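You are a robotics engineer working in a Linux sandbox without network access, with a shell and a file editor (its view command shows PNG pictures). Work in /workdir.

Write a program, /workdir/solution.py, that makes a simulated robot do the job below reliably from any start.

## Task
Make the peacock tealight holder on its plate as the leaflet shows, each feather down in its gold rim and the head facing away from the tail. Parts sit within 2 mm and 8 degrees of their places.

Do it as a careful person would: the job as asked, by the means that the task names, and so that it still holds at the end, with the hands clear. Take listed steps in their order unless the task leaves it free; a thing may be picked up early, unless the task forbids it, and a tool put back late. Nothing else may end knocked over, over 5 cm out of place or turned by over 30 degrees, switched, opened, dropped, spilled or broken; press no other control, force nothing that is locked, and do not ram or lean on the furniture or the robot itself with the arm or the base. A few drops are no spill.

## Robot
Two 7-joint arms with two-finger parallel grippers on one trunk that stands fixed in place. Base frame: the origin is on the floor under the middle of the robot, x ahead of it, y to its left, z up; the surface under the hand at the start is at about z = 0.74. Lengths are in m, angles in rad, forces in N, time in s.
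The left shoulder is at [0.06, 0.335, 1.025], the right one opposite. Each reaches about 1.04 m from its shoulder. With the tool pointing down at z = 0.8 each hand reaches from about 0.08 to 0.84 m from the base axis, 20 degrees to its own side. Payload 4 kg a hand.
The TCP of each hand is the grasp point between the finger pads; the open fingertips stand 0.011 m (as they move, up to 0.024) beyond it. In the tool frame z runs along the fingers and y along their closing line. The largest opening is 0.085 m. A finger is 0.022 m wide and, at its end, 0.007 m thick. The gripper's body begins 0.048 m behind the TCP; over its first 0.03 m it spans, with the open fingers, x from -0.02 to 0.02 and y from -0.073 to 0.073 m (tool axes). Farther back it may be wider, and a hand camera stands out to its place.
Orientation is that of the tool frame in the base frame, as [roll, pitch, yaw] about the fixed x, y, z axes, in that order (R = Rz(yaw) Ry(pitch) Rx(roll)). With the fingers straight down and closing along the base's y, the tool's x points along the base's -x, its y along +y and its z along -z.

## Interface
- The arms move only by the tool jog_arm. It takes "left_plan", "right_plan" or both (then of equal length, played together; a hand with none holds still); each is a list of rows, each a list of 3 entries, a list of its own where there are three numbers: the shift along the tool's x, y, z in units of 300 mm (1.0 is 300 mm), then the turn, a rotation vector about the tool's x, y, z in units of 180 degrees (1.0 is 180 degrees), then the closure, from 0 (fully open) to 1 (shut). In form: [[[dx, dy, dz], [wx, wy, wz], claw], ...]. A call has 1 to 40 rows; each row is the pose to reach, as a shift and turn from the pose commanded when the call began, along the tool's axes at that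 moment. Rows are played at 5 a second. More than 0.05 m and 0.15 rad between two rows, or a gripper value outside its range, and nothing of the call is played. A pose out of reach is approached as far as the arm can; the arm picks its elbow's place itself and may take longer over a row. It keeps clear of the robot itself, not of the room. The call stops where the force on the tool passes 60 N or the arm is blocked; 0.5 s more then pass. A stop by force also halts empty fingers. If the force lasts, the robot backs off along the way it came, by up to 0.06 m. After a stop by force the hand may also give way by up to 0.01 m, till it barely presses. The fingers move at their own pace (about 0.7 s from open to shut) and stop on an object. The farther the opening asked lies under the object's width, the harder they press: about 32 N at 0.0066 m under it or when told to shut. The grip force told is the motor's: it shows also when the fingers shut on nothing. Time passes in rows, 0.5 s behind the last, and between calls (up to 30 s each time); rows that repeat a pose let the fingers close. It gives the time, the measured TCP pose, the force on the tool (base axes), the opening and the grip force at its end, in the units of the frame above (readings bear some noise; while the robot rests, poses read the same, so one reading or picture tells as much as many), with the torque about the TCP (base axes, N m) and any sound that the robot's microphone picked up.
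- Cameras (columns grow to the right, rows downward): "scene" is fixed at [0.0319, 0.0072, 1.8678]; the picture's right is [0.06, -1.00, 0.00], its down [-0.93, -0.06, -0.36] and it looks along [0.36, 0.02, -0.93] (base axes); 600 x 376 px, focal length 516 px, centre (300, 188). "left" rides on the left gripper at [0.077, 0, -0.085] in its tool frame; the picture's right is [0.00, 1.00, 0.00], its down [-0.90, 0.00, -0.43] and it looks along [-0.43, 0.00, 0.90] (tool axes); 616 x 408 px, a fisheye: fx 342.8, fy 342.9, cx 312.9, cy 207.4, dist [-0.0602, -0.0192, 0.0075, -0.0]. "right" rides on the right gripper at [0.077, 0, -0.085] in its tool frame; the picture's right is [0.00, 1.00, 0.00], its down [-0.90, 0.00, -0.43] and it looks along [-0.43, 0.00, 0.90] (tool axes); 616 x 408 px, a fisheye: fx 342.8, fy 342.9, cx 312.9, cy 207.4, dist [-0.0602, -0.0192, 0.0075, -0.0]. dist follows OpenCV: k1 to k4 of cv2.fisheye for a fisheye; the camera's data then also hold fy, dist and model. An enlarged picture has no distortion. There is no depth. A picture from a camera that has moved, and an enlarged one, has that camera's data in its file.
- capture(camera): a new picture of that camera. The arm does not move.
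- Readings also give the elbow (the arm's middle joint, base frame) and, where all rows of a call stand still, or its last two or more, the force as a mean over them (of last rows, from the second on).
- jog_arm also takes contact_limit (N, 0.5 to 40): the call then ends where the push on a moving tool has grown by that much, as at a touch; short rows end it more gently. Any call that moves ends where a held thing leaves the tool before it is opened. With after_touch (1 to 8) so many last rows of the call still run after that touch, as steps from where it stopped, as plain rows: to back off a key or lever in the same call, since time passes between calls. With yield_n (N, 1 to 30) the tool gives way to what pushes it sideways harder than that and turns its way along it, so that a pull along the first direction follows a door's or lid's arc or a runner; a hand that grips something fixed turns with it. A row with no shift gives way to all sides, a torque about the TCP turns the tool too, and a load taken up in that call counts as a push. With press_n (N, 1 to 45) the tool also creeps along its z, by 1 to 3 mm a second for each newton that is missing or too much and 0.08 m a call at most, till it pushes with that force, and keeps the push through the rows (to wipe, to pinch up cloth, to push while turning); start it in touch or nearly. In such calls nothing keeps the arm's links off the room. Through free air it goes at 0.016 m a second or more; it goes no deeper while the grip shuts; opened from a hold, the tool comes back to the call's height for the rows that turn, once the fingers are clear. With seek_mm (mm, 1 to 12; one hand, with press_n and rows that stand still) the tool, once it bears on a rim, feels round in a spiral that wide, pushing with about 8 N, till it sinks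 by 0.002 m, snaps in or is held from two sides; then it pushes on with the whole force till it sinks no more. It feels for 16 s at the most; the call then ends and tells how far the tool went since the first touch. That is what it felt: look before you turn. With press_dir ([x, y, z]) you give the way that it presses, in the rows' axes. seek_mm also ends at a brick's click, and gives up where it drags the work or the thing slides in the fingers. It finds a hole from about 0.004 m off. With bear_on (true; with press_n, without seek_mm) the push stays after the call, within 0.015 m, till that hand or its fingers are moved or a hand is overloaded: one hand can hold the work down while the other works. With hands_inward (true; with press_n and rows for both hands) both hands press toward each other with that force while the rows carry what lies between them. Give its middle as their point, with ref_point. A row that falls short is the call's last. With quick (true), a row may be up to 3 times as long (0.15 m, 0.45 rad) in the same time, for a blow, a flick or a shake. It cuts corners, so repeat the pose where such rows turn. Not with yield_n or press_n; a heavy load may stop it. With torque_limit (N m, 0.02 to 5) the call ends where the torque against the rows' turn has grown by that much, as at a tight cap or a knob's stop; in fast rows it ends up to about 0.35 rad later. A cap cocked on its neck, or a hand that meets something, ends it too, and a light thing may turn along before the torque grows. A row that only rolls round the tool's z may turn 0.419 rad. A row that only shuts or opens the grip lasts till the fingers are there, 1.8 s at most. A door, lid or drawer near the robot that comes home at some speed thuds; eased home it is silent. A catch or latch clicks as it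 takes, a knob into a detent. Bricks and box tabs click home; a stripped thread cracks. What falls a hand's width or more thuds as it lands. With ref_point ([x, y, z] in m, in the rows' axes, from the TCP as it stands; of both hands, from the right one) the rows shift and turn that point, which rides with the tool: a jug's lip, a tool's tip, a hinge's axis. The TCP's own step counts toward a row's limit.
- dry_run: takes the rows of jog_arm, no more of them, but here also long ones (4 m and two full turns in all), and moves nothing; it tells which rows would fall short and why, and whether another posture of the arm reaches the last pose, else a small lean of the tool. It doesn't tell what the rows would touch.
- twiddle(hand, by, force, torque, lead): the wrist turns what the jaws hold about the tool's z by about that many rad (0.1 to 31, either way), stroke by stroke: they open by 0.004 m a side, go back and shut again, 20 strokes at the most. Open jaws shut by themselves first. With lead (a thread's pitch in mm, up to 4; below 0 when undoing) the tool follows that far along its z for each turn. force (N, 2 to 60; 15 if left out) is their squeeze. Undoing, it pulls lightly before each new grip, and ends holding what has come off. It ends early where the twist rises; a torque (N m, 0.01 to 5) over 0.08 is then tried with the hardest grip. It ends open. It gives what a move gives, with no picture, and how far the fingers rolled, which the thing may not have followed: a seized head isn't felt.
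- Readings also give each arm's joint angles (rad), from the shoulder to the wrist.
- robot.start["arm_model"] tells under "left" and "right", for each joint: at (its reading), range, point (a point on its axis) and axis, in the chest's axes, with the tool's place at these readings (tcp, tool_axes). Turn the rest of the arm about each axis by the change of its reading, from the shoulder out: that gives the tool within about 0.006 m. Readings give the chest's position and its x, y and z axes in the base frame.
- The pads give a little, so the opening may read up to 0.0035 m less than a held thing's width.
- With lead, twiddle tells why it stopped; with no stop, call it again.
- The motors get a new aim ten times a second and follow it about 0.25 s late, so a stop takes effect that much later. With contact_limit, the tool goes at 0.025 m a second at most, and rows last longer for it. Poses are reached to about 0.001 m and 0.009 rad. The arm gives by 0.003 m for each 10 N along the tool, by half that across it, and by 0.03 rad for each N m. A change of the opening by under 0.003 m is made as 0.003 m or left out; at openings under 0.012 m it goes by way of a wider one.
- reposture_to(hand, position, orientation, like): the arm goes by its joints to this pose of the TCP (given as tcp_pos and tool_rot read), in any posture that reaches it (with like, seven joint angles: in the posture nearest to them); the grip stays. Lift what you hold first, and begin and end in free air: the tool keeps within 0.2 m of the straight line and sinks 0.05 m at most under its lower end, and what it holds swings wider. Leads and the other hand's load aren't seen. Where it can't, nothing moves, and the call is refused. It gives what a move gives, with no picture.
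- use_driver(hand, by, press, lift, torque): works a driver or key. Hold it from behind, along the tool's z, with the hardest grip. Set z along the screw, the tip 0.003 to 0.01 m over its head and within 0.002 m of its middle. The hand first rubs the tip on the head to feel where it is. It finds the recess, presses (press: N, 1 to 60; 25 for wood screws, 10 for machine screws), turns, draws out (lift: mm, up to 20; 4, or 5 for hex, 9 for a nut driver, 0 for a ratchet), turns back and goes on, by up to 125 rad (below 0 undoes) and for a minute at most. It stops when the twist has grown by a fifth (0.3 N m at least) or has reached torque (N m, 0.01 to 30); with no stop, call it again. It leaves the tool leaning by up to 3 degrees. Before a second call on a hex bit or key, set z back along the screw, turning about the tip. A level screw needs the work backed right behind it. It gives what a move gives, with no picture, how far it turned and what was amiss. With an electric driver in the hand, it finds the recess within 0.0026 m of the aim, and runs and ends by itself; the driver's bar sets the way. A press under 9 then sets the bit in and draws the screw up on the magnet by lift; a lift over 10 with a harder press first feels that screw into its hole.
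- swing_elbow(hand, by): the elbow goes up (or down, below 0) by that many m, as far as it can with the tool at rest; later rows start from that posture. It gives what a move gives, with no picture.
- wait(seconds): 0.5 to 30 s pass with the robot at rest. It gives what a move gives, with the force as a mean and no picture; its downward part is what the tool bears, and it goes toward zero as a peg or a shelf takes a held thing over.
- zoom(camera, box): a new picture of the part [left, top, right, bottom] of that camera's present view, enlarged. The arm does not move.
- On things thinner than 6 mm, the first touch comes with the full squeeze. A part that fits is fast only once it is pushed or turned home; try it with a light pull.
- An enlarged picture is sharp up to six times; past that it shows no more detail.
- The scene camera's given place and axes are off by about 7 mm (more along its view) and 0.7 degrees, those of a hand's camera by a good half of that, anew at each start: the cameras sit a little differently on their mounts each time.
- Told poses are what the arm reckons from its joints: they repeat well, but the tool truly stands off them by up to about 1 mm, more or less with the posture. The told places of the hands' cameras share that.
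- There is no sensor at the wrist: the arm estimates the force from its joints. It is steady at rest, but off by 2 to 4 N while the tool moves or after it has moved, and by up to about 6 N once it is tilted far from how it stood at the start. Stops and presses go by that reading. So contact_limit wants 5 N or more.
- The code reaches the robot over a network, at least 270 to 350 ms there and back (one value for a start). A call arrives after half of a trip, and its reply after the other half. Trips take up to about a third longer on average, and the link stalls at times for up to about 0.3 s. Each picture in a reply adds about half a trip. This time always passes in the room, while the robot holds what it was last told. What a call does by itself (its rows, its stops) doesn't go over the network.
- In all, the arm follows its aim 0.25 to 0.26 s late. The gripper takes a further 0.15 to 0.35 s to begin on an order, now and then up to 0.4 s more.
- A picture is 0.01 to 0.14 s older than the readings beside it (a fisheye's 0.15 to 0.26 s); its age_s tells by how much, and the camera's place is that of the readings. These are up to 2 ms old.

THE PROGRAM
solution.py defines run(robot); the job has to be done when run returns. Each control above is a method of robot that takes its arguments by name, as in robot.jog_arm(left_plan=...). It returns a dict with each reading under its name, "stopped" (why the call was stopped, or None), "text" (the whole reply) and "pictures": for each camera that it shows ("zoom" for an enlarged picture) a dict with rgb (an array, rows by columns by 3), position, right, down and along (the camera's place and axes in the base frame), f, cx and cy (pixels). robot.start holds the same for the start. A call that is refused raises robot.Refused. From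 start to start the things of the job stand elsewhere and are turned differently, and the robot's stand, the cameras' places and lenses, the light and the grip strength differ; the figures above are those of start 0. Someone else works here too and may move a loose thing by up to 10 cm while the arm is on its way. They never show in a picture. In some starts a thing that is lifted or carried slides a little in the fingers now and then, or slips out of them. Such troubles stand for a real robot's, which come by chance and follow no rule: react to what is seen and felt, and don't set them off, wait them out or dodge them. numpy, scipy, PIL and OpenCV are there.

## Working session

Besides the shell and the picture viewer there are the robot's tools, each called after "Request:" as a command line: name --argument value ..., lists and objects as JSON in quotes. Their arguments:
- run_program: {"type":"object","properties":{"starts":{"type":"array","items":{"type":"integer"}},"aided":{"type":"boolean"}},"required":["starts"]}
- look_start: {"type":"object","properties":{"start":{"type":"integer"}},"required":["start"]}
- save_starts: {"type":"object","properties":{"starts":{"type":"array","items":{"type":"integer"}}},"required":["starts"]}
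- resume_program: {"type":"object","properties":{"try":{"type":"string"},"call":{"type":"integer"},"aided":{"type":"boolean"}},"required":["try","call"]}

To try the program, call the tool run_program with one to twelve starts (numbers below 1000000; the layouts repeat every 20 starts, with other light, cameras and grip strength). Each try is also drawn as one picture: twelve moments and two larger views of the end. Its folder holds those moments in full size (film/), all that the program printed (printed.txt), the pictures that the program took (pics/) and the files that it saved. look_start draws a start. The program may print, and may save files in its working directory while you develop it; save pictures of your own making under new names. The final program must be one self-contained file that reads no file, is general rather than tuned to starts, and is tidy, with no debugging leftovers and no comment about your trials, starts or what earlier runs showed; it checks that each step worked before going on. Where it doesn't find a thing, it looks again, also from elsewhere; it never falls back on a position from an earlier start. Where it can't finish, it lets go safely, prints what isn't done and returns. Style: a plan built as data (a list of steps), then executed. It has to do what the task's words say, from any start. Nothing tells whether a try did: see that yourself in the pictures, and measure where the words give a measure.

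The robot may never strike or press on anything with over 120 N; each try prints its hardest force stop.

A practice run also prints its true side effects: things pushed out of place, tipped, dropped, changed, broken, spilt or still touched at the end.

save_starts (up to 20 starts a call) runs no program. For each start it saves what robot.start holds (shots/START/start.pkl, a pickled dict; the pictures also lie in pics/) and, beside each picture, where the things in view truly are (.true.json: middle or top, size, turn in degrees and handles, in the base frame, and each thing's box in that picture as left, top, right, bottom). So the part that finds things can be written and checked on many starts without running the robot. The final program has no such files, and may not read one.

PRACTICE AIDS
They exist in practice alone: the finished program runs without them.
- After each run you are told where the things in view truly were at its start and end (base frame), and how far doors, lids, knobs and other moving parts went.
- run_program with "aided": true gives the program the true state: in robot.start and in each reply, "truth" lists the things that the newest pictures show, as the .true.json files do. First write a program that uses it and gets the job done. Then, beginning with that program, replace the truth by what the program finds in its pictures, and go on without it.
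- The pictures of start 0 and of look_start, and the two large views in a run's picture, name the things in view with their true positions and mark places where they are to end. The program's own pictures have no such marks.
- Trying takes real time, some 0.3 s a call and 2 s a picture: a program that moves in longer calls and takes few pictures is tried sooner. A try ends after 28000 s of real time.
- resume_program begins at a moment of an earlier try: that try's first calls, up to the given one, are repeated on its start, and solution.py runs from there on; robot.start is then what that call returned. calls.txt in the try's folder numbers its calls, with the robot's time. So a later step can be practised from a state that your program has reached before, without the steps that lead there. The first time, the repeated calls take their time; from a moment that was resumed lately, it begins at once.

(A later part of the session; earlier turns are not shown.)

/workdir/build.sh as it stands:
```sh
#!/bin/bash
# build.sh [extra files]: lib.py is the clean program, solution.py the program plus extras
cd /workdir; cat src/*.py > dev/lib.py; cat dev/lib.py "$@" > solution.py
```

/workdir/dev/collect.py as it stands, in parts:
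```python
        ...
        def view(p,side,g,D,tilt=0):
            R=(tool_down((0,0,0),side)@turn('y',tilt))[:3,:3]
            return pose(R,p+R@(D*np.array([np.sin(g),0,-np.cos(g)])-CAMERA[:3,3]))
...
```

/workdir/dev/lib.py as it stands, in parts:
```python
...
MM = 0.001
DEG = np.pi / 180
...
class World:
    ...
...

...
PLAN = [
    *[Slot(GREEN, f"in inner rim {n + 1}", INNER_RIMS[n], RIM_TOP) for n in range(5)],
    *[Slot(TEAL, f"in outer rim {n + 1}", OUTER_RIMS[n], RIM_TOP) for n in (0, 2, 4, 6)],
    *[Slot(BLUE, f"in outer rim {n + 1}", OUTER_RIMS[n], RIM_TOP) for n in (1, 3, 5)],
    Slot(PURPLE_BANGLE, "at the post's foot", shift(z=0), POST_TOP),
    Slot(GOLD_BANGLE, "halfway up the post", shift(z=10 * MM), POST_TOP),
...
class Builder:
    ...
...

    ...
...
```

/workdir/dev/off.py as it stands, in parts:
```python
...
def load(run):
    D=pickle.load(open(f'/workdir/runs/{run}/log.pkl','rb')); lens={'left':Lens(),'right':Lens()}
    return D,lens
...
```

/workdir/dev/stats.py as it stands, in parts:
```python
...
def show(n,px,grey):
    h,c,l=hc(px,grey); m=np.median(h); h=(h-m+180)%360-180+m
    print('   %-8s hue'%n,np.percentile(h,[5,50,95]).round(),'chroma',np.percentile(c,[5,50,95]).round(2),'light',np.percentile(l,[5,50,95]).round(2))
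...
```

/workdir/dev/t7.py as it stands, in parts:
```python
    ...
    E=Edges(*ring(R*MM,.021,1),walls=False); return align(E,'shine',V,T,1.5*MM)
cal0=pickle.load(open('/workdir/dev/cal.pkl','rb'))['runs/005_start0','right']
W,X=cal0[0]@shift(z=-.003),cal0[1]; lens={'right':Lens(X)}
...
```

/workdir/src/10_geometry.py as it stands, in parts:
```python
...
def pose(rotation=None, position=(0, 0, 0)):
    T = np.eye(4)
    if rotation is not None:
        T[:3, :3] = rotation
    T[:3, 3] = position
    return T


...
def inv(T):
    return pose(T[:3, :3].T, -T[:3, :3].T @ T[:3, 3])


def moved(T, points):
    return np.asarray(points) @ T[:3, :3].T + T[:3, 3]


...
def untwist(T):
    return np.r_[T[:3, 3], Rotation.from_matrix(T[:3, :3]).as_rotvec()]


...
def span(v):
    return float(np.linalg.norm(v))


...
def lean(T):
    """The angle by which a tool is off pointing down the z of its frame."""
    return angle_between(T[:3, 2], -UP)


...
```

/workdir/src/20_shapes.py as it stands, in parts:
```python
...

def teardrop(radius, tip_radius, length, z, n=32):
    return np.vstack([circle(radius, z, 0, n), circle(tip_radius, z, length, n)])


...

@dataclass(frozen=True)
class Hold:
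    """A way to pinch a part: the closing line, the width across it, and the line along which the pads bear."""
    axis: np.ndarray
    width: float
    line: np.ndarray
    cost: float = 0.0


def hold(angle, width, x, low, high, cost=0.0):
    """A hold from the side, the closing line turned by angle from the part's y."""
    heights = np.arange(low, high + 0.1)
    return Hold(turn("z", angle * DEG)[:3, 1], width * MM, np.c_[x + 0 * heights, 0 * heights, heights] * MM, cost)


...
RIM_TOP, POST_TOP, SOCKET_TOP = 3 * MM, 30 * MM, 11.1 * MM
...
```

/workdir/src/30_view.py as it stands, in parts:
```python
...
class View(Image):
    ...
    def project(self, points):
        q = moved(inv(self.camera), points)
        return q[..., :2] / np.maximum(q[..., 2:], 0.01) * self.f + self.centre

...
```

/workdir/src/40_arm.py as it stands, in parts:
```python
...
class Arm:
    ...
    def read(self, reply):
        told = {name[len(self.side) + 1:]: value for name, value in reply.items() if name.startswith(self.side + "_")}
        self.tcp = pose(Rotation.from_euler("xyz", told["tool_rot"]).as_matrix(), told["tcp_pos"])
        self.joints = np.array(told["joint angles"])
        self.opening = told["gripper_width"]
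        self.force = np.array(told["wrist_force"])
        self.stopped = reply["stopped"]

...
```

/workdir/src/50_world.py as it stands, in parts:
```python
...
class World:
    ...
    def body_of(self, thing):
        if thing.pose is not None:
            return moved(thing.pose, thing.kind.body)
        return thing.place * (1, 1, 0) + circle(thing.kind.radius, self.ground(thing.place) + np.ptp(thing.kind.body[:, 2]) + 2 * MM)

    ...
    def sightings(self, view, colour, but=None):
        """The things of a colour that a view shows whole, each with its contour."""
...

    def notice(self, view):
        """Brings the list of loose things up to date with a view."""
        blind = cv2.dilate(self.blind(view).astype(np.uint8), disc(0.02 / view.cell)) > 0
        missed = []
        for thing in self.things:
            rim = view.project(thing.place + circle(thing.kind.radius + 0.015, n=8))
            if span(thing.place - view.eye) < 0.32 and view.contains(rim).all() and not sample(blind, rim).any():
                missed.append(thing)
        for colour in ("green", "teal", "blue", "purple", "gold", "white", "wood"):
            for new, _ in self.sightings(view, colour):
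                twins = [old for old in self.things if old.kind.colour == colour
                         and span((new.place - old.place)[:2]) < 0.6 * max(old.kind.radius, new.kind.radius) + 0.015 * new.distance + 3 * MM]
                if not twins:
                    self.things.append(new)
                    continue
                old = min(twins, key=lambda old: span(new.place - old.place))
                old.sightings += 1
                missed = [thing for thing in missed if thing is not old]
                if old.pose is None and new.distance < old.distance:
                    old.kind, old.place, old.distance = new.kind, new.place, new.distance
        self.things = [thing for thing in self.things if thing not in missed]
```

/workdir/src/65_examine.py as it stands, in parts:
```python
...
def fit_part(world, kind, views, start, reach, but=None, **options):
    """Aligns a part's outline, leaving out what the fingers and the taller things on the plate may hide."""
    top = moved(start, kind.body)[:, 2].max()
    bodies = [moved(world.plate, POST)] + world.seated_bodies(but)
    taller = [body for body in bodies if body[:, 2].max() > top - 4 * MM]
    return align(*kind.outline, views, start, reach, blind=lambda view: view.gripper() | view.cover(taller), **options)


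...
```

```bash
                if lookout is not None:
                    self.travel(arm, lookout)
                    arm.set_opening(FULL_OPENING)
                    views.append(arm.look())
        return views

    def survey(self, views):
        """Finds the furniture, the plate and the loose things anew."""
        world = self.world
        world.find_furniture(views)
        if not world.find_plate(views):
            raise Trouble("the plate was not found")
        world.things = [thing for thing in world.things if thing.pose is not None]
        for view in views:
            world.notice(view)

    def get_ready(self):
        """Surveys the table and calibrates both hand cameras."""
        world = self.world
        for arm in self.arms:
            arm.glide(raised(arm.aim, max(LOOKOUT_HEIGHT - arm.aim[2, 3], 0)))
        views = self.look_around()
        world.find_furniture(views)
        for arm in self.arms:
            felt = [view.raw[view.cover([moved(world.mat, FELT.points)]) & (view.map("felt") > 0.5)]
                    for view in views if view.lens is arm.lens]
            arm.lens.grey = np.median(np.vstack(felt), 0)
        views = [view.balanced() for view in views]
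        self.survey(views)
        heights = [self.calibrate(arm) for arm in self.by_turn()]
        world.table = np.mean(heights) - PLATE_THICKNESS - MAT_THICKNESS
        world.plate[2, 3] = np.mean(heights)
        world.find_furniture(views)
        for thing in [thing for thing in world.things if thing.kind is HEAD]:
            if thing in world.things:
                self.examine(thing)

    def calibrate(self, arm):
        """Calibrates an arm's camera on the plate; gives the height of the plate as that arm has it."""
        world, views = self.world, []
        for side, slant in ((2.0, 0.3), (np.pi, 0.15), (-2.0, 0.3)):
            middle = moved(world.plate, (0.025, 0, 0))
            poses = viewpoints(arm, middle, [slant], 0.28, world.relief(), side)
            if poses:
                self.travel(arm, poses[0])
                views.append(arm.look(middle, 0.15))
        if len(views) < 2:
            raise Trouble(f"the {arm.side} arm cannot look at the plate")
        plate, misfit = calibrate(arm.lens, views, arm.look(arm.aim[:3, 3], 0.085), world.plate)
        if misfit > 6:
            raise Trouble("the views of the plate do not agree")
        world.plate = raised(plate, world.plate[2, 3] - plate[2, 3])
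        return plate[2, 3]

    def track_plate(self, views, reach=5 * MM):
        """Brings the plate's pose up to date; says whether the views show it about where it was."""
        world, load = self.world, self.arm.load

        def hidden(view):
            held = [moved(view.tool @ load.pose, piece) for piece in load.kind.pieces] if load else []
            return view.gripper() | view.cover(held + world.seated_bodies(), 0.6 * MM / view.cell)

        fit = align(PLATE_EDGES, "shine", views, world.plate, reach, SLIDING, hidden, exact=False)
        if fit.support > 0.6 and fit.count > 40:
            world.plate = fit.pose
            return True
        return False

    def refind_plate(self, arm):
        """Looks for a plate that has been moved, from above its last place."""
        world = self.world
        for side in (np.pi, np.pi / 2, -np.pi / 2):
            poses = viewpoints(arm, moved(world.plate, (0.025, 0, 0)), [0.15], 0.33, world.relief(), side)
            if not poses:
                continue
            self.travel(arm, poses[0])
            wide = arm.look()
            if world.find_plate([wide]) and self.track_plate([arm.look(moved(world.plate, (0.025, 0, 0)), 0.15)], 10 * MM):
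                world.things = [thing for thing in world.things if world.ground(thing.place) <= world.felt + 1 * MM]
                return
        raise Trouble("the plate was lost from sight")

    def look_closely(self, point, radius, slants=(0.5, 0.08), side=None, arms=None):
        """Views of a spot from two angles, taken by whichever arm can get there."""
        relief, distance = self.world.relief(), max(0.21, 0.13 + 1.4 * radius)
        for tilts, arm in product(((0.0,), (0.3, -0.3, 0.6, -0.6)), arms or self.by_turn()):
            poses = viewpoints(arm, point, slants, distance, relief, side, tilts)
            if poses:
                views = []
                for T in poses:
                    self.travel(arm, T)
                    arm.set_opening(FULL_OPENING)
                    views.append(arm.look(point, radius))
                return views
        raise Trouble("a spot cannot be looked at")

    # ---- finding parts

    def examine(self, thing):
        """Looks closely at a loose thing; gives what is there, with its pose, or None."""
        world, kind = self.world, thing.kind
        views = self.look_closely(thing.place, kind.radius + (0.04 if thing.pose is None else 0.025))
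        found = None
        if thing.pose is not None:
            fit = fit_part(world, kind, views, thing.pose, 3 * MM)
            if fit.support > 0.85 * thing.support:
                found = Thing(kind, moved(fit.pose, kind.middle), fit.pose, support=fit.support)
        found = found or identify(world, views, thing)
        world.forget(thing)
        world.notice(self.arm.look())
        if found is None:
            return None
        world.add(found)
        if found.kind.form == "feather":
            T = face_up(found, views)
            if T is None:
                side = heading(found.pose[:3, 2])
                T = face_up(found, self.look_closely(found.place, 0.04, [0.55], side))
            if T is None:
                raise Trouble("the side with the gem could not be told")
            found.pose = T
        elif found.kind.reversible and found.pose[2, 2] < 0:
            found.pose = turned_over(found.kind, found.pose)
        found.pose = levelled(world, found.kind, found.pose)
        return found

    def find(self, kind):
        """A loose part of this kind, freshly examined, with its neighbours known."""
        world = self.world
        for _ in range(2):
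            for _ in range(8):
                options = [thing for thing in world.things
                           if thing.kind is kind or thing.pose is None and thing.kind.colour == kind.colour]
                if not options:
                    break
                best = min(options, key=lambda thing: (
                    thing.kind is not kind, not world.on_plate(thing.place), thing.failures,
                    thing.pose is None and thing.sightings < 2, span(thing.place - self.arm.aim[:3, 3])))
                found = self.examine(best)
                if found and found.kind is kind:
                    found.failures = best.failures
                    self.examine_neighbours(found)
                    return found
            self.survey(self.look_around())
            self.refind_plate(self.arm)
        raise Trouble(f"no {kind.name} was found")

    def examine_neighbours(self, thing):
        for other in list(self.world.things):
            close = span((other.place - thing.place)[:2]) < thing.kind.radius + other.kind.radius + 25 * MM
            if close and other.pose is None and other.kind in PARTS and other in self.world.things:
                self.examine(other)

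    # ---- picking up

    def seat(self, slot):
        """Where the slot's part belongs, in the base frame."""
        follows = self.world.seated[slot.holder][:2, 3] if slot.holder else (0, 0)
        return self.world.plate @ shift(*follows) @ slot.seat

    def choose_grasp(self, thing, slot):
        """An arm and a grasp, if possible one that also seats the part."""
        relief, seat = self.world.relief(without=thing), self.seat(slot)
        seating, moving = grasps(thing, relief, seat, relief)
        for grasp, arm in product(seating[:60], self.by_turn()):
            if can_pick(arm, thing, grasp, relief) and seating_pose(
                    arm, Load(thing.kind, grasp, inv(grasp.settled)), seat, relief) is not None:
                return arm, grasp
        for grasp, arm in product(moving, self.by_turn()):
            if can_pick(arm, thing, grasp, relief):
                return arm, grasp
        raise Trouble(f"no grasp was found for the {thing.kind.name}")

    def pick(self, arm, thing, grasp):
        world, kind, width = self.world, thing.kind, grasp.hold.width
        back = standoff(kind, grasp)
        self.travel(arm, backed(thing.pose @ grasp.tool, back))
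        arm.set_opening(width + 2 * grasp.gap)
        fit = fit_part(world, kind, [arm.look(thing.place, kind.radius + 0.015)], thing.pose, 5 * MM, give=SLIDING)
        if fit.support < CONVINCING:
            raise Trouble(f"the {kind.name} is no longer where it was")
        tool = fit.pose @ grasp.tool
        arm.glide(backed(tool, back - 12 * MM))
        reached = arm.glide(tool, pace=3 * MM, contact_limit=TOUCH)
        if reached:
            tool = arm.tcp
            arm.set_opening(width - 8 * MM)
        if not reached or not width - 5 * MM < arm.opening < width + 3.5 * MM:
            arm.set_opening(width + 2 * grasp.gap)
            arm.glide(backed(arm.aim, back))
            raise Trouble(f"the fingers did not close on the {kind.name}")
        slipped = inv(tool) @ fit.pose @ grasp.tool
        arm.load = Load(kind, grasp, shift(slipped[0, 3], 0, slipped[2, 3]) @ inv(grasp.settled))
        world.forget(thing)
        below = world.relief().gap(moved(fit.pose, kind.body), WIDE)
        arm.glide(raised(arm.aim, 22 * MM - min(below, 0)), pace=0.01)
        self.check_load(arm)

    def check_load(self, arm):
        """Makes sure that the hand still holds its part; if not, notes where that fell."""
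        load = arm.load
        if load and not arm.gripping:
            arm.load = None
            place = moved(arm.tcp @ load.pose, load.kind.middle)
            self.world.things.append(Thing(load.kind, np.r_[place[:2], self.world.ground(place) + 7 * MM], sightings=2))
            raise Trouble(f"the {load.kind.name} slipped out of the fingers")

    def watch_load(self, arm, radius=0.0):
        """Takes a picture of the held part and measures how it sits in the fingers."""
        load = arm.load
        view = arm.look(moved(arm.aim @ load.pose, load.kind.middle), max(radius, load.kind.radius + 0.015))
        seen = measure_load(load, view)
        if seen is None:
            arm.glide(arm.aim)
            self.check_load(arm)
            raise Trouble(f"the {load.kind.name} has moved in the fingers")
        load.pose = seen
        return view

    # ---- putting down

    def line_up(self, arm, slot, height, tolerance):
        """Brings the held part to a height over its seat; says whether the plate was seen where it should be."""
        for _ in range(6):
            view = self.watch_load(arm, 0.06)
            if not self.track_plate([view]):
                return False
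            part, seat = view.tool @ arm.load.pose, self.seat(slot)
            if slot.kind.form == "round":
                seat = pose(upright(part)[:3, :3], seat[:3, 3])
            goal = raised(seat, height)
            off = untwist(inv(goal) @ part)
            if span(off[:2]) < tolerance and abs(off[2]) < 1.5 * MM and span(off[3:]) < 1.5 * DEG:
                break
            arm.glide(goal @ inv(part) @ arm.aim, pace=0.01, rest=1)
            self.check_load(arm)
        return True

    def insert(self, arm, slot):
        """Lowers the held part into its seat; says whether it got there."""
        world, depth = self.world, slot.entry - slot.seat[2, 3]
        for _ in range(4):
            tool = seating_pose(arm, arm.load, self.seat(slot), world.relief(), -0.5 * MM)
            if tool is None:
                return False
            self.travel(arm, raised(tool, depth + 25 * MM))
            if not (self.line_up(arm, slot, depth + 25 * MM, 2 * MM) and self.line_up(arm, slot, depth + 3 * MM, 0.4 * MM)):
                arm.glide(raised(arm.aim, 0.04))
                self.refind_plate(arm)
                continue
            height = (arm.tcp @ arm.load.pose)[2, 3] - self.seat(slot)[2, 3]
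            arm.glide(raised(arm.aim, -height - 0.3 * MM), pace=1.2 * MM, contact_limit=TOUCH)
            self.check_load(arm)
            if (arm.tcp @ arm.load.pose)[2, 3] - self.seat(slot)[2, 3] < max(1.5 * MM, depth - 6 * MM):
                return True
            arm.glide(raised(arm.aim, 0.02), pace=0.005)
        return False

    def let_go(self, arm):
        """Opens the fingers a little and draws them clear; gives the part as a loose thing."""
        load, arm.load = arm.load, None
        T = arm.tcp @ load.pose
        arm.set_opening(load.grasp.hold.width + 2 * load.grasp.gap)
        level = angle_between(T[:3, 2], UP) < 15 * DEG
        if not level:
            arm.glide(pose(None, unit(-arm.aim[:3, 2] * (1, 1, 0)) * 0.02) @ arm.aim, pace=0.005)
        arm.glide(backed(arm.aim, standoff(load.kind, load.grasp)), pace=0.01)
        thing = Thing(load.kind, moved(T, load.kind.middle), T if level else None, sightings=2)
        self.world.things.append(thing)
        return thing

    def lay_down(self, arm, slot):
        """Lays the held part on the felt, as nearly upright as the hand can, where an arm can take it on."""
        world, seat = self.world, self.seat(slot)

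        def reaches(other, point):
            return any(other.chain.solve(tool_down(point + 0.03 * UP, side)) is not None for side in (2.0, -2.0))

        spots = free_spots(world, slot.kind, seat[:3, 3])
        placers = [other for other in self.arms if reaches(other, seat[:3, 3])] or self.arms
        handy = [spot for spot in spots if any(reaches(other, spot) for other in placers)]
        tool = laying_pose(arm, handy[:8], world.relief())
        if tool is None:
            tool = laying_pose(arm, spots, world.relief())
        if tool is None:
            raise Trouble(f"no place was found to lay the {slot.kind.name} down")
        self.travel(arm, raised(tool, 0.03))
        arm.glide(raised(tool, 8 * MM), pace=0.005, contact_limit=TOUCH)
        arm.glide(tool, pace=1.5 * MM, contact_limit=TOUCH)
        self.check_load(arm)
        self.let_go(arm)

    # ---- checking

    def inspect(self, slot, thing=None):
        """Looks whether the slot's part sits in its place, and notes it as seated or as loose."""
        world, kind = self.world, slot.kind
        world.seated.pop(slot, None)
        for _ in range(2):
            views = self.look_closely(moved(self.seat(slot), kind.middle), 0.065)
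            if self.track_plate(views):
                break
            self.refind_plate(self.arm)
        seat, depth = self.seat(slot), slot.entry - slot.seat[2, 3]
        fits = [fit_part(world, kind, views, raised(seat, height), 4 * MM) for height in np.arange(0, depth + 2 * MM, 4 * MM)]
        fit = max(fits, key=lambda fit: fit.support)
        if fit.support < CONVINCING:
            return False
        world.forget(thing)
        found = Thing(kind, moved(fit.pose, kind.middle), fit.pose, support=fit.support)
        world.add(found)
        if kind.form == "feather" and face_up(found, views) is not found.pose:
            return False
        if slot.holds(inv(world.plate) @ fit.pose):
            world.forget(found)
            world.seated[slot] = inv(world.plate) @ fit.pose
        return slot in world.seated

    def review(self):
        """Checks that everything seated so far, and not covered by a later part, is still in its place."""
        world = self.world
        self.refind_plate(self.arm)
        views = self.look_closely(moved(world.plate, (0.025, 0, 0.01)), 0.14, (0.45, 0.2))
        self.track_plate(views)
        for slot in list(world.seated):
            covered = any(span((other.seat - slot.seat)[:2, 3]) < 1 * MM and other.seat[2, 3] > slot.seat[2, 3]
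                          for other in world.seated)
            if not covered:
                fit = fit_part(world, slot.kind, views, world.plate @ world.seated[slot], 3 * MM, but=slot)
                if fit.support < CONVINCING or not slot.holds(inv(world.plate) @ fit.pose):
                    self.inspect(slot)

    # ---- one step

    def attempt(self, slot):
        """Takes a part and seats it, or lays it down for a better grasp."""
        thing = self.find(slot.kind)
        if slot.holds(inv(self.world.plate) @ thing.pose) and self.inspect(slot, thing):
            return
        thing.failures += 1
        arm, grasp = self.choose_grasp(thing, slot)
        self.pick(arm, thing, grasp)
        if lean(grasp.settled) < 60 * DEG:
            self.watch_load(arm)
            if self.insert(arm, slot):
                if not self.inspect(slot, self.let_go(arm)):
                    raise Trouble("it does not sit right")
                return
        self.lay_down(arm, slot)

    def free_hands(self, slot):
        """Puts down whatever a hand still holds."""
        for arm in self.arms:
            try:
                self.check_load(arm)
                if arm.load:
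                    self.lay_down(arm, slot)
            except Trouble:
                if arm.load:
                    drop = self.world.relief().gap(moved(arm.tcp, arm.extent()), NEAR)
                    arm.glide(raised(arm.aim, -drop), pace=0.004, contact_limit=TOUCH)
                    self.let_go(arm)


E
cat > src/90_run.py <<'E'
def persist(action, what):
    """Tries an action a few times; says whether it went through."""
    for _ in range(3):
        try:
            action()
            return True
        except Trouble as trouble:
            print(f"{what}: {trouble}")
    return False


def execute(builder, plan):
    """Works on the first step that is not done, until a last look finds all of them done."""
    seated, attempts = builder.world.seated, dict.fromkeys(plan, 0)
    while len(seated) < len(plan):
        slot = next(slot for slot in plan if slot not in seated)
        attempts[slot] += 1
        if attempts[slot] > ATTEMPTS:
            return
        try:
            builder.attempt(slot)
        except Trouble as trouble:
            print(f"{slot}: {trouble}")
            builder.free_hands(slot)
        if len(seated) == len(plan):
            persist(builder.review, "the last look")


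def run(robot):
    builder = Builder(robot)
    if persist(builder.get_ready, "the survey"):
        execute(builder, PLAN)
    for arm in builder.by_turn():
        persist(lambda: builder.park(arm), "parking")
    undone = [str(slot) for slot in PLAN if slot not in builder.world.seated]
    print("Not done: " + "; ".join(undone) if undone else "The peacock tealight holder is finished.")
E
python - <<'E'
def sub(path, a, b, n=1):
    s=open(path).read(); assert s.count(a)>=1,(path,a); open(path,'w').write(s.replace(a,b) if n==0 else s.replace(a,b,n))
p='/workdir/src/20_shapes.py'
sub(p,'''    detail: tuple = None    # edges and their colour, where these show better than the silhouette
''','''    detail: tuple = None    # edges and their colour, where these show better than the silhouette
    gaps: tuple = (3.5 * MM, 2 * MM)    # left between each open pad and the part, with much and with little room
''')
sub(p,'''        return self.detail or (self.shape, self.colour)
''','''        return self.detail or (self.shape, self.colour)

    @property
    def reversible(self):
        """Whether it may lie either way up, as a bangle may."""
        return self.form == "round" and len(self.shape.pieces) > 1

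    @property
    def pieces(self):
        """Convex pieces that cover the whole part."""
        return self.shape.pieces if self.reversible else [self.body]
''')
sub(p,'''tuple(hold(angle, 22, 0.6, 19, 29, abs(angle) / 45) for angle in range(-75, 91, 15)))''','''tuple(hold(angle, 22, 0.6, 19, 29, abs(angle) / 45) for angle in range(-75, 91, 15)), gaps=(9 * MM, 3.5 * MM))''')
sub(p,'''RIM_TOP, POST_TOP, SOCKET_TOP = 3 * MM, 30 * MM, 11.1 * MM
''','''RIM_TOP, POST_TOP, SOCKET_TOP = 3 * MM, 30 * MM, 11.1 * MM
POST_FLOOR, CUP_FLOOR, CUP_HEIGHT = 22 * MM, 13.5 * MM, 21 * MM
POST = cylinder(26, 30)
''')
sub(p,'[cylinder(26, 30), moved(SOCKET','[POST, moved(SOCKET')
p='/workdir/src/50_world.py'
sub(p,'''    sightings: int = 1
''','''    sightings: int = 1
    support: float = 0.8        # how well its pose fitted the pictures
    failures: int = 0
''')
sub(p,'''    def ground(self, point):
        """The height of the table, mat or plate under a point."""
        on_plate = moved(inv(self.plate), point)[:2].astype(np.float32)
        if cv2.pointPolygonTest(cv2.convexHull(PLATE_OUTLINE[:, :2].astype(np.float32)), on_plate.tolist(), False) > 0:
''','''    def on_plate(self, point):
        outline = cv2.convexHull(PLATE_OUTLINE[:, :2].astype(np.float32))
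        return cv2.pointPolygonTest(outline, moved(inv(self.plate), point)[:2].tolist(), False) > 0

    def forget(self, thing):
        self.things = [other for other in self.things if other is not thing]

    def add(self, thing):
        """Notes an examined thing in place of the earlier sightings of it."""
        body = cv2.convexHull(self.body_of(thing)[:, :2].astype(np.float32))
        self.things = [other for other in self.things if other.kind.colour != thing.kind.colour
                       or cv2.pointPolygonTest(body, other.place[:2].tolist(), True) < -8 * MM] + [thing]

    def ground(self, point):
        """The height of the table, mat or plate under a point."""
        if self.on_plate(point):
''')
p='/workdir/src/65_examine.py'
sub(p,'moved(fit.pose, kind.middle), fit.pose)\n    return None','moved(fit.pose, kind.middle), fit.pose, support=fit.support)\n    return None')
sub('/workdir/src/80_builder.py','if world.ground(thing.place) <= world.felt + 1 * MM]','if not world.on_plate(thing.place)]')
E
./build.sh && python -c "import solution"
```

```text
(no output)
```

```bash
cd /workdir && python - <<'E'
def sub(path, a, b, n=1):
    s=open(path).read(); assert s.count(a)>=1,(path,a); open(path,'w').write(s.replace(a,b) if n==0 else s.replace(a,b,n))
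p='/workdir/src/50_world.py'
sub(p,'''            for new, _ in self.sightings(view, colour):
                twins = [old for old in self.things if old.kind.colour == colour
                         and span((new.place - old.place)[:2]) < 0.6 * max(old.kind.radius, new.kind.radius) + 0.015 * new.distance + 3 * MM]
''','''            for new, contour in self.sightings(view, colour):
                twins = [old for old in self.things if old.kind.colour == colour and self.same(view, old, new, contour)]
''')
sub(p,'''    def notice(self, view):''','''    def same(self, view, old, new, contour):
        """Whether a new sighting is of a thing that is already known."""
        slack = 0.015 * new.distance + 3 * MM
        if old.pose is None:
            return span((new.place - old.place)[:2]) < 0.6 * max(old.kind.radius, new.kind.radius) + slack
        outline = cv2.convexHull(view.project(self.body_of(old)).astype(np.float32))
        return cv2.pointPolygonTest(outline, contour.mean(0).tolist(), True) > -slack * view.f / new.distance

    def notice(self, view):''')
E
cat > dev/trace.py <<'E'


# ---- development tracing (not part of the program)
import pickle, time, traceback, functools
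np.set_printoptions(suppress=True, linewidth=220, precision=1)
LOG, LINES, CLOCK = [], [], [0.0]
def rpy(T): return np.r_[T[:3,3]*1000,np.degrees(Rotation.from_matrix(T[:3,:3]).as_euler('xyz'))]
def say(*a): LINES.append(f"[{len(LOG):4d} {CLOCK[0]:6.0f}] "+' '.join(str(x) for x in a))
class Recorder:
    def __init__(s, robot): s.robot, s.start, s.Refused = robot, robot.start, robot.Refused
    def __getattr__(s, name):
        def call(**k):
            try: r = getattr(s.robot, name)(**k)
            except s.robot.Refused as e:
                LOG.append((name, k, str(e))); say('REFUSED', name, e); raise
            q = dict(r); q['pictures'] = {c: {a: b for a, b in p.items() if a != 'rgb'} for c, p in r.get('pictures', {}).items()}
            LOG.append((name, k, q)); CLOCK[0] = r.get('time', CLOCK[0])
            if r.get('stopped'): say('STOPPED', name, r['stopped'])
            return r
        return call
def wrap(owner, name, show):
    f = owner[name] if isinstance(owner, dict) else getattr(owner, name)
    @functools.wraps(f)
    def g(*a, **k):
        t0 = time.process_time()
        try: r = f(*a, **k)
        except Trouble as e:
            say(name, 'TROUBLE', e); raise
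        try: m = show(r, *a, **k)
        except Exception as e: m = f'(trace error {e!r})'
        if m is not None: say(name, m, '(%.1fs)' % (time.process_time()-t0) if time.process_time()-t0 > 3 else '')
        return r
    if isinstance(owner, dict): owner[name] = g
    else: setattr(owner, name, g)
def th(t): return None if t is None else f"{t.kind.name} {rpy(t.pose) if t.pose is not None else t.place*1000} s{t.support:.2f} n{t.sightings}"
def gr(g): return f"w{g.hold.width*1000:.0f} gap{g.gap*1000:.1f} lean{lean(g.settled)/DEG:.0f} cost{g.cost:.1f} {rpy(g.tool)}"
G = globals()
_align = align
LAST = []
def align(*a, **k):
    f = _align(*a, **k); LAST.append((a[3], f)); del LAST[:-6]; return f
def lastfit(i): s, f = LAST[i]; return f"s{f.support:.2f}/{f.count} d{rpy(inv(s)@f.pose)}"
wrap(Builder, 'survey', lambda r, b, v: f"plate {rpy(b.world.plate)} mat {rpy(b.world.mat)} leaflet {rpy(b.world.leaflet)} grey {[a.lens.grey for a in b.arms]}\n" + '\n'.join('      '+th(t) for t in b.world.things))
wrap(G, 'calibrate', lambda r, lens, *a: f"{rpy(r[0])} misfit {r[1]:.1f} mount {untwist(lens.mount)*1000}")
wrap(Builder, 'examine', lambda r, b, t: f"{b.arm.side} {th(t)} -> {th(r)}")
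wrap(Builder, 'choose_grasp', lambda r, b, t, s: f"{r[0].side} {gr(r[1])} tool {rpy(t.pose@r[1].tool)}")
wrap(Builder, 'pick', lambda r, b, a, t, g: f"pre {lastfit(-1)} opening {a.opening*1000:.1f} load {rpy(inv(a.load.pose))}")
wrap(G, 'measure_load', lambda r, l, v: f"firm {lastfit(-2)} slid {lastfit(-1)}")
wrap(Builder, 'track_plate', lambda r, b, *a: f"{r} {lastfit(-1)}")
def lu(r, b, a, s, h, t): return f"{r} off {rpy(inv(b.seat(s))@a.tcp@a.load.pose)} aim-tcp {(a.aim-a.tcp)[:3,3]*1000}"
wrap(Builder, 'line_up', lu)
wrap(Builder, 'insert', lambda r, b, a, s: f"{r} off {rpy(inv(b.seat(s))@a.tcp@a.load.pose)} force {a.force}")
wrap(Builder, 'inspect', lambda r, b, s, t=None: f"{s}: {r} " + (str(rpy(inv(s.seat)@b.world.seated[s])) if r else '') + ' ' + ' '.join('%.2f' % f.support for _, f in LAST))
wrap(Builder, 'lay_down', lambda r, b, a, s: th(b.world.things[-1]))
wrap(Builder, 'refind_plate', lambda r, b, a: rpy(b.world.plate))
wrap(Builder, 'review', lambda r, b: len(b.world.seated))
wrap(Builder, 'attempt', lambda r, b, s: f"==== {s} {s in b.world.seated}")
wrap(G, 'route', lambda r, a, g, rel: f"{a.side} {len(r)} legs" if len(r) > 3 else None)
_run = run
def run(robot):
    t0 = time.time()
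    try: _run(Recorder(robot))
    except Exception:
        say(traceback.format_exc()); print(traceback.format_exc()[-1500:])
    finally:
        print('calls', len(LOG), 'sim', round(CLOCK[0]), 'cpu', round(time.process_time()), 'real', round(time.time()-t0))
        if not getattr(robot, 'replay', False):
            st = dict(robot.start); st.pop('pictures', None)
            pickle.dump(dict(start=st, log=LOG), open('log.pkl', 'wb'))
            open('trace.txt', 'w').write('\n'.join(LINES)+'\n')
E
cat > dev/short.py <<'E'
PLAN[:] = PLAN[:2]
E
./build.sh dev/trace.py dev/short.py && python -c "import solution"
```

```text
(no output)
```

Request:
run_program --starts '[1]' --aided true

```text
start 1: the program ran to its end; ended at 643 s after 369 calls; force stops 0; side effects: none; picture: runs/010_start1/film.png
truly, at the start (base frame, m): peacock plate middle [0.413, -0.175, 0.772], turned -90.0 degrees; purple silk bangle middle [0.242, -0.163, 0.754], turned 149.0 degrees; gold silk bangle middle [0.254, -0.282, 0.756], turned -10.0 degrees; purple silk bangle middle [0.451, -0.538, 0.752], turned 149.0 degrees; candle cup middle [0.339, -0.377, 0.761], turned -124.0 degrees; tealight middle [0.58, -0.436, 0.748], turned -164.0 degrees; peacock head middle [0.392, -0.45, 0.791], turned -142.0 degrees; large teal feather middle [0.532, 0.006, 0.757], turned 38.0 degrees; large blue feather middle [0.559, 0.069, 0.749], turned -110.0 degrees; large teal feather middle [0.488, 0.096, 0.757], turned -75.0 degrees; large blue feather middle [0.406, -0.006, 0.757], turned 142.0 degrees; large teal feather middle [0.423, 0.221, 0.746], turned -50.0 degrees; large blue feather middle [0.278, 0.222, 0.746], turned 111.0 degrees; large teal feather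 middle [0.266, -0.01, 0.757], turned 82.0 degrees; small green feather middle [0.339, 0.011, 0.757], turned 131.0 degrees; small green feather middle [0.34, 0.076, 0.757], turned 11.0 degrees
truly, at the end (base frame, m): peacock plate middle [0.412, -0.175, 0.772], turned -90.0 degrees; purple silk bangle middle [0.242, -0.163, 0.754], turned 149.0 degrees; gold silk bangle middle [0.254, -0.282, 0.756], turned -10.0 degrees; purple silk bangle middle [0.451, -0.538, 0.752], turned 149.0 degrees; candle cup middle [0.339, -0.377, 0.761], turned -124.0 degrees; tealight middle [0.58, -0.436, 0.748], turned -164.0 degrees; peacock head middle [0.392, -0.45, 0.791], turned -142.0 degrees; large teal feather middle [0.532, 0.006, 0.757], turned 38.0 degrees; large blue feather middle [0.559, 0.069, 0.749], turned -110.0 degrees; large teal feather middle [0.488, 0.096, 0.757], turned -75.0 degrees; large blue feather middle [0.406, -0.006, 0.757], turned 142.0 degrees; large teal feather middle [0.423, 0.221, 0.746], turned -50.0 degrees; large blue feather middle [0.278, 0.222, 0.746], turned 111.0 degrees; large teal feather middle [0.266, -0.01, 0.757], turned 82.0 degrees; small green feather middle [0.444, -0.213, 0.769], turned -39.0 degrees; small green feather middle [0.34, 0.076, 0.757], turned 11.0 degrees
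small green feather in inner rim 1: it does not sit right
small green feather in inner rim 1: no grasp was found for the small green feather
small green feather in inner rim 1: it does not sit right
small green feather in inner rim 1: no grasp was found for the small green feather
small green feather in inner rim 2: it does not sit right
small green feather in inner rim 2: no grasp was found for the small green feather
small green feather in inner rim 2: it does not sit right
small green feather in inner rim 2: no grasp was found for the small green feather
small green feather in inner rim 1: no grasp was found for the small green feather
The peacock tealight holder is finished.
calls 369 sim 643 cpu 39 real 464
```

```bash
cd /workdir && cut -c1-230 runs/010_start1/trace.txt | head -120
```

```text
cut: runs/010_start1/trace.txt: No such file or directory
```

```bash
cd /workdir && ls -la runs/010_start1/ ; ls runs/010_start1/pics | wc -l; du -sh runs; df -h /workdir | tail -1; cat runs/010_start1/printed.txt | tail -3
```

```text
total 1784
drwxr-xr-x  4 agent agent    4096 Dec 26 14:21 .
drwxr-xr-x 16 agent agent    4096 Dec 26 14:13 ..
-rw-r--r--  1 agent agent    7315 Jan  1  1970 calls.txt
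drwxr-xr-x  2 agent agent    4096 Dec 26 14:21 film
-rw-r--r--  1 agent agent 1695454 Jan  1  1970 film.png
drwxr-xr-x  2 agent agent   12288 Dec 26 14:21 pics
-rw-r--r--  1 agent agent     722 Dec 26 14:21 printed.txt
-rw-r--r--  1 agent agent   93297 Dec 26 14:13 solution.py
326
650M	runs
/dev/vda        252G  2.2G   80G   3% /
small green feather in inner rim 1: no grasp was found for the small green feather
The peacock tealight holder is finished.
calls 369 sim 643 cpu 39 real 464
```

```bash
cd /workdir && sed -i "s/if not getattr(robot, 'replay', False):/if 'REPLAY' not in G:/" dev/trace.py && cat > dev/sheet.py <<'E'
import sys,glob,cv2,numpy as np,os
run,a,b=sys.argv[1],int(sys.argv[2]),int(sys.argv[3]); S=int(sys.argv[4]) if len(sys.argv)>4 else 260; cols=max(1,1560//S)
ims=[]
for f in sorted(glob.glob(f'/workdir/runs/{run}/pics/*_zoom.png'),key=lambda f:int(os.path.basename(f).split('_')[0])):
    n=int(os.path.basename(f).split('_')[0])
    if a<=n<=b:
        im=cv2.imread(f); s=S/max(im.shape[:2]); im=cv2.resize(im,None,fx=s,fy=s,interpolation=cv2.INTER_AREA)
        c=np.zeros((S,S,3),np.uint8); c[:im.shape[0],:im.shape[1]]=im[:S,:S]; cv2.putText(c,str(n),(3,16),0,0.55,(0,255,255),2); ims.append(c)
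while len(ims)%cols: ims.append(np.zeros_like(ims[0]))
cv2.imwrite('/workdir/pics/sheet.png',np.vstack([np.hstack(ims[i:i+cols]) for i in range(0,len(ims),cols)]))
E
python dev/sheet.py 010_start1 38 105; sed -n 38,105p runs/010_start1/calls.txt | tr '\n' ';'
```

```text
38 158.0 s reposture_to;39 161.8 s reposture_to;40 164.8 s reposture_to;41 165.2 s zoom;42 167.3 s reposture_to;43 167.7 s zoom;44 168.7 s zoom;45 174.2 s reposture_to;46 174.6 s zoom;47 176.4 s reposture_to;48 176.8 s zoom;49 177.6 s zoom;50 185.6 s reposture_to;51 187.7 s jog_arm;52 188.0 s zoom;53 189.4 s jog_arm;54 191.3 s jog_arm;55 193.0 s jog_arm;56 194.4 s jog_arm;57 194.8 s zoom;58 197.8 s reposture_to;59 199.1 s jog_arm;60 199.4 s zoom;61 201.0 s jog_arm;62 201.4 s zoom;63 202.0 s zoom;64 203.9 s jog_arm;65 204.3 s zoom;66 205.8 s jog_arm;67 206.2 s zoom;68 207.7 s jog_arm;69 208.1 s zoom;70 209.6 s jog_arm;71 210.0 s zoom;72 211.5 s jog_arm;73 211.9 s zoom;74 213.4 s jog_arm;75 215.2 s jog_arm;76 216.9 s jog_arm;77 218.4 s jog_arm;78 220.1 s reposture_to;79 222.4 s jog_arm;80 222.7 s zoom;81 224.8 s reposture_to;82 225.2 s zoom;83 227.3 s reposture_to;84 227.7 s zoom;85 229.7 s reposture_to;86 230.0 s zoom;87 230.7 s zoom;88 232.8 s reposture_to;89 233.1 s zoom;90 235.2 s reposture_to;91 235.5 s zoom;92 238.3 s reposture_to;93 238.7 s zoom;94 240.7 s reposture_to;95 241.1 s zoom;96 241.8 s zoom;97 245.5 s reposture_to;98 247.8 s jog_arm;99 248.1 s zoom;100 249.5 s jog_arm;101 251.1 s jog_arm;102 253.0 s jog_arm;103 254.5 s jog_arm;104 254.9 s zoom;105 256.7 s reposture_to;
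```

View /workdir/pics/sheet.png

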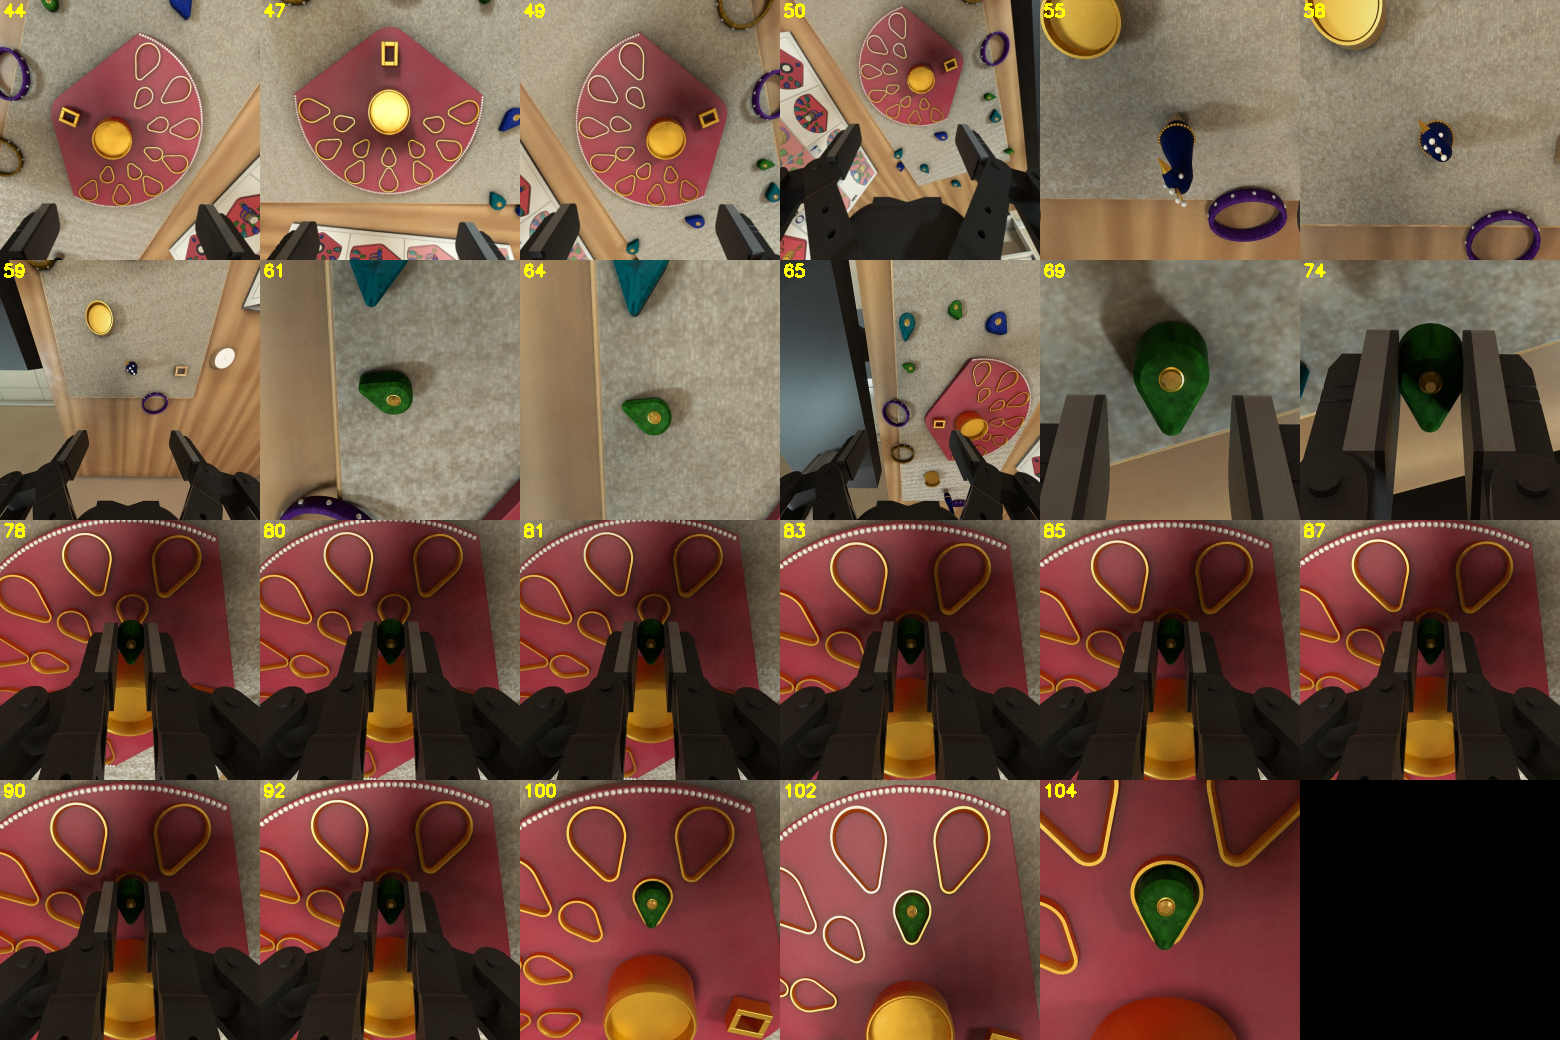

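```bash
cd /workdir && python - <<'E'
def sub(path, a, b, n=1):
    s=open(path).read(); assert s.count(a)>=1,(path,a); open(path,'w').write(s.replace(a,b) if n==0 else s.replace(a,b,n))
p='/workdir/src/20_shapes.py'
sub(p,'''def teardrop(''','''@dataclass
class Sunk:
    """A shape of which only what stands above a level can be seen."""
    shape: Solid
    level: float

    def outline(self, view, T):
        outline = self.shape.outline(view, T)
        return [values[moved(T, outline[0])[:, 2] > self.level] for values in outline]


def teardrop(''')
p='/workdir/src/65_examine.py'
sub(p,'''    return align(*kind.outline, views, start, reach, blind=lambda''','''    model, colour = kind.outline
    if kind.form == "feather" and world.on_plate(start[:3, 3]):
        model = Sunk(model, world.plate[2, 3] + RIM_TOP + 1.5 * MM)
    return align(model, colour, views, start, reach, blind=lambda''')
E
cat > dev/short.py <<'E'
PLAN[:] = [PLAN[0], PLAN[5]] + PLAN[12:]
ATTEMPTS = 3
E
cat > dev/replay.py <<'E'
"""replay(run, stop): runs the present program on a recorded try's replies."""
import sys, glob, os, pickle, cv2, numpy as np
def build(extra=()):
    src = ''.join(open(f).read() for f in sorted(glob.glob('/workdir/src/*.py'))) + open('/workdir/dev/trace.py').read() + ''.join(open(f).read() for f in extra)
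    open('/workdir/dev/_all.py', 'w').write(src + '\nREPLAY = True\n')
    sys.path.insert(0, '/workdir/dev'); import _all
    return _all
class End(BaseException): pass
class Replay:
    class Refused(Exception): pass
    def __init__(s, run, stop=10**9):
        D = pickle.load(open(f'/workdir/runs/{run}/log.pkl', 'rb')); s.start, s.log, s.i, s.stop = D['start'], D['log'], 0, stop
        files = sorted(glob.glob(f'/workdir/runs/{run}/pics/*_zoom.png'), key=lambda f: int(os.path.basename(f).split('_')[0]))
        s.files = dict(zip([i for i, l in enumerate(s.log) if l[0] == 'zoom'], files))
    def picture(s, i):
        return dict(s.log[i][2]['pictures']['zoom'], rgb=cv2.imread(s.files[i])[..., ::-1].copy())
    def __getattr__(s, name):
        def call(**k):
            if s.i >= min(s.stop, len(s.log)): raise End('end')
            n, kk, r = s.log[s.i]
            if n != name: raise End(f'diverged at {s.i}: {name} for {n}')
            if isinstance(r, str): s.i += 1; raise s.Refused(r)
            if n == 'zoom': r = dict(r, pictures={'zoom': s.picture(s.i)})
            s.i += 1
            return r
        return call
E
./build.sh dev/trace.py dev/short.py && python -c "import solution"
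```

```text
(no output)
```

Request:
run_program --starts '[1,5]' --aided true

```text
start 1: the program ran to its end; ended at 463 s after 192 calls; force stops 0; side effects: none; picture: runs/011_start1/film.png
truly, at the start (base frame, m): peacock plate middle [0.413, -0.175, 0.772], turned -90.0 degrees; purple silk bangle middle [0.242, -0.163, 0.754], turned 149.0 degrees; gold silk bangle middle [0.254, -0.282, 0.756], turned -10.0 degrees; purple silk bangle middle [0.451, -0.538, 0.752], turned 149.0 degrees; candle cup middle [0.339, -0.377, 0.761], turned -124.0 degrees; tealight middle [0.58, -0.436, 0.748], turned -164.0 degrees; peacock head middle [0.392, -0.45, 0.791], turned -142.0 degrees; large teal feather middle [0.532, 0.006, 0.757], turned 38.0 degrees; large blue feather middle [0.559, 0.069, 0.749], turned -110.0 degrees; large teal feather middle [0.488, 0.096, 0.757], turned -75.0 degrees; large blue feather middle [0.406, -0.006, 0.757], turned 142.0 degrees; large teal feather middle [0.423, 0.221, 0.746], turned -50.0 degrees; large blue feather middle [0.278, 0.222, 0.746], turned 111.0 degrees; large teal feather middle [0.266, -0.01, 0.757], turned 82.0 degrees; small green feather middle [0.339, 0.011, 0.757], turned 131.0 degrees; small green feather middle [0.34, 0.076, 0.757], turned 11.0 degrees
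truly, at the end (base frame, m): peacock plate middle [0.413, -0.175, 0.772], turned -90.0 degrees; purple silk bangle middle [0.242, -0.163, 0.754], turned 149.0 degrees; gold silk bangle middle [0.254, -0.282, 0.756], turned -10.0 degrees; purple silk bangle middle [0.451, -0.538, 0.752], turned 149.0 degrees; candle cup middle [0.339, -0.377, 0.761], turned -124.0 degrees; tealight middle [0.58, -0.436, 0.748], turned -164.0 degrees; peacock head middle [0.392, -0.45, 0.791], turned -142.0 degrees; large teal feather middle [0.532, 0.006, 0.757], turned 38.0 degrees; large blue feather middle [0.559, 0.069, 0.749], turned -110.0 degrees; large teal feather middle [0.488, 0.096, 0.757], turned -75.0 degrees; large blue feather middle [0.406, -0.006, 0.757], turned 142.0 degrees; large teal feather middle [0.423, 0.221, 0.746], turned -50.0 degrees; large blue feather middle [0.278, 0.222, 0.746], turned 111.0 degrees; large teal feather middle [0.266, -0.01, 0.757], turned 82.0 degrees; small green feather middle [0.339, 0.011, 0.757], turned 131.0 degrees; small green feather middle [0.34, 0.076, 0.757], turned 11.0 degrees
small green feather in inner rim 1: it does not sit right
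Not done: small green feather in inner rim 1; large teal feather in outer rim 1; purple bangle at the post's foot; gold bangle halfway up the post; purple bangle at the post's top; candle cup in the post; tealight in the cup; peacock head in its socket
calls 192 sim 463 cpu 24 real 340

start 5: the program ran to its end; ended at 349 s after 113 calls; force stops 0; side effects: none; picture: runs/011_start5/film.png
truly, at the start (base frame, m): peacock plate middle [0.513, -0.125, 0.772], turned -90.0 degrees; purple silk bangle middle [0.341, -0.324, 0.754], turned 34.0 degrees; gold silk bangle middle [0.386, -0.439, 0.756], turned 94.0 degrees; purple silk bangle middle [0.486, -0.455, 0.756], turned 93.0 degrees; candle cup middle [0.534, -0.31, 0.761], turned -84.0 degrees; tealight middle [0.602, -0.34, 0.759], turned -109.0 degrees; peacock head middle [0.515, -0.391, 0.791], turned -27.0 degrees; large teal feather middle [0.583, 0.055, 0.757], turned 123.0 degrees; large blue feather middle [0.734, 0.101, 0.746], turned 24.0 degrees; large teal feather middle [0.443, 0.272, 0.746], turned 13.0 degrees; large blue feather middle [0.628, 0.201, 0.757], turned 119.0 degrees; large teal feather middle [0.421, 0.197, 0.757], turned 148.0 degrees; large blue feather middle [0.587, 0.27, 0.746], turned -80.0 degrees; large teal feather middle [0.367, -0.011, 0.757], turned -175.0 degrees; small green feather middle [0.529, 0.078, 0.757], turned -41.0 degrees; small green feather middle [0.37, -0.09, 0.757], turned -132.0 degrees
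truly, at the end (base frame, m): peacock plate middle [0.513, -0.125, 0.772], turned -90.0 degrees; purple silk bangle middle [0.341, -0.324, 0.754], turned 34.0 degrees; gold silk bangle middle [0.386, -0.439, 0.756], turned 94.0 degrees; purple silk bangle middle [0.486, -0.455, 0.756], turned 93.0 degrees; candle cup middle [0.534, -0.31, 0.761], turned -84.0 degrees; tealight middle [0.602, -0.34, 0.759], turned -109.0 degrees; peacock head middle [0.515, -0.391, 0.791], turned -27.0 degrees; large teal feather middle [0.583, 0.055, 0.757], turned 123.0 degrees; large blue feather middle [0.734, 0.101, 0.746], turned 24.0 degrees; large teal feather middle [0.443, 0.272, 0.746], turned 13.0 degrees; large blue feather middle [0.628, 0.201, 0.757], turned 119.0 degrees; large teal feather middle [0.421, 0.197, 0.757], turned 148.0 degrees; large blue feather middle [0.587, 0.27, 0.746], turned -80.0 degrees; large teal feather middle [0.367, -0.011, 0.757], turned -175.0 degrees; small green feather middle [0.529, 0.078, 0.757], turned -41.0 degrees; small green feather middle [0.37, -0.09, 0.757], turned -132.0 degrees
small green feather in inner rim 1: the left arm cannot go there: it found no way there; nothing moved
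Not done: small green feather in inner rim 1; large teal feather in outer rim 1; purple bangle at the post's foot; gold bangle halfway up the post; purple bangle at the post's top; candle cup in the post; tealight in the cup; peacock head in its socket
calls 113 sim 349 cpu 17 real 209
```

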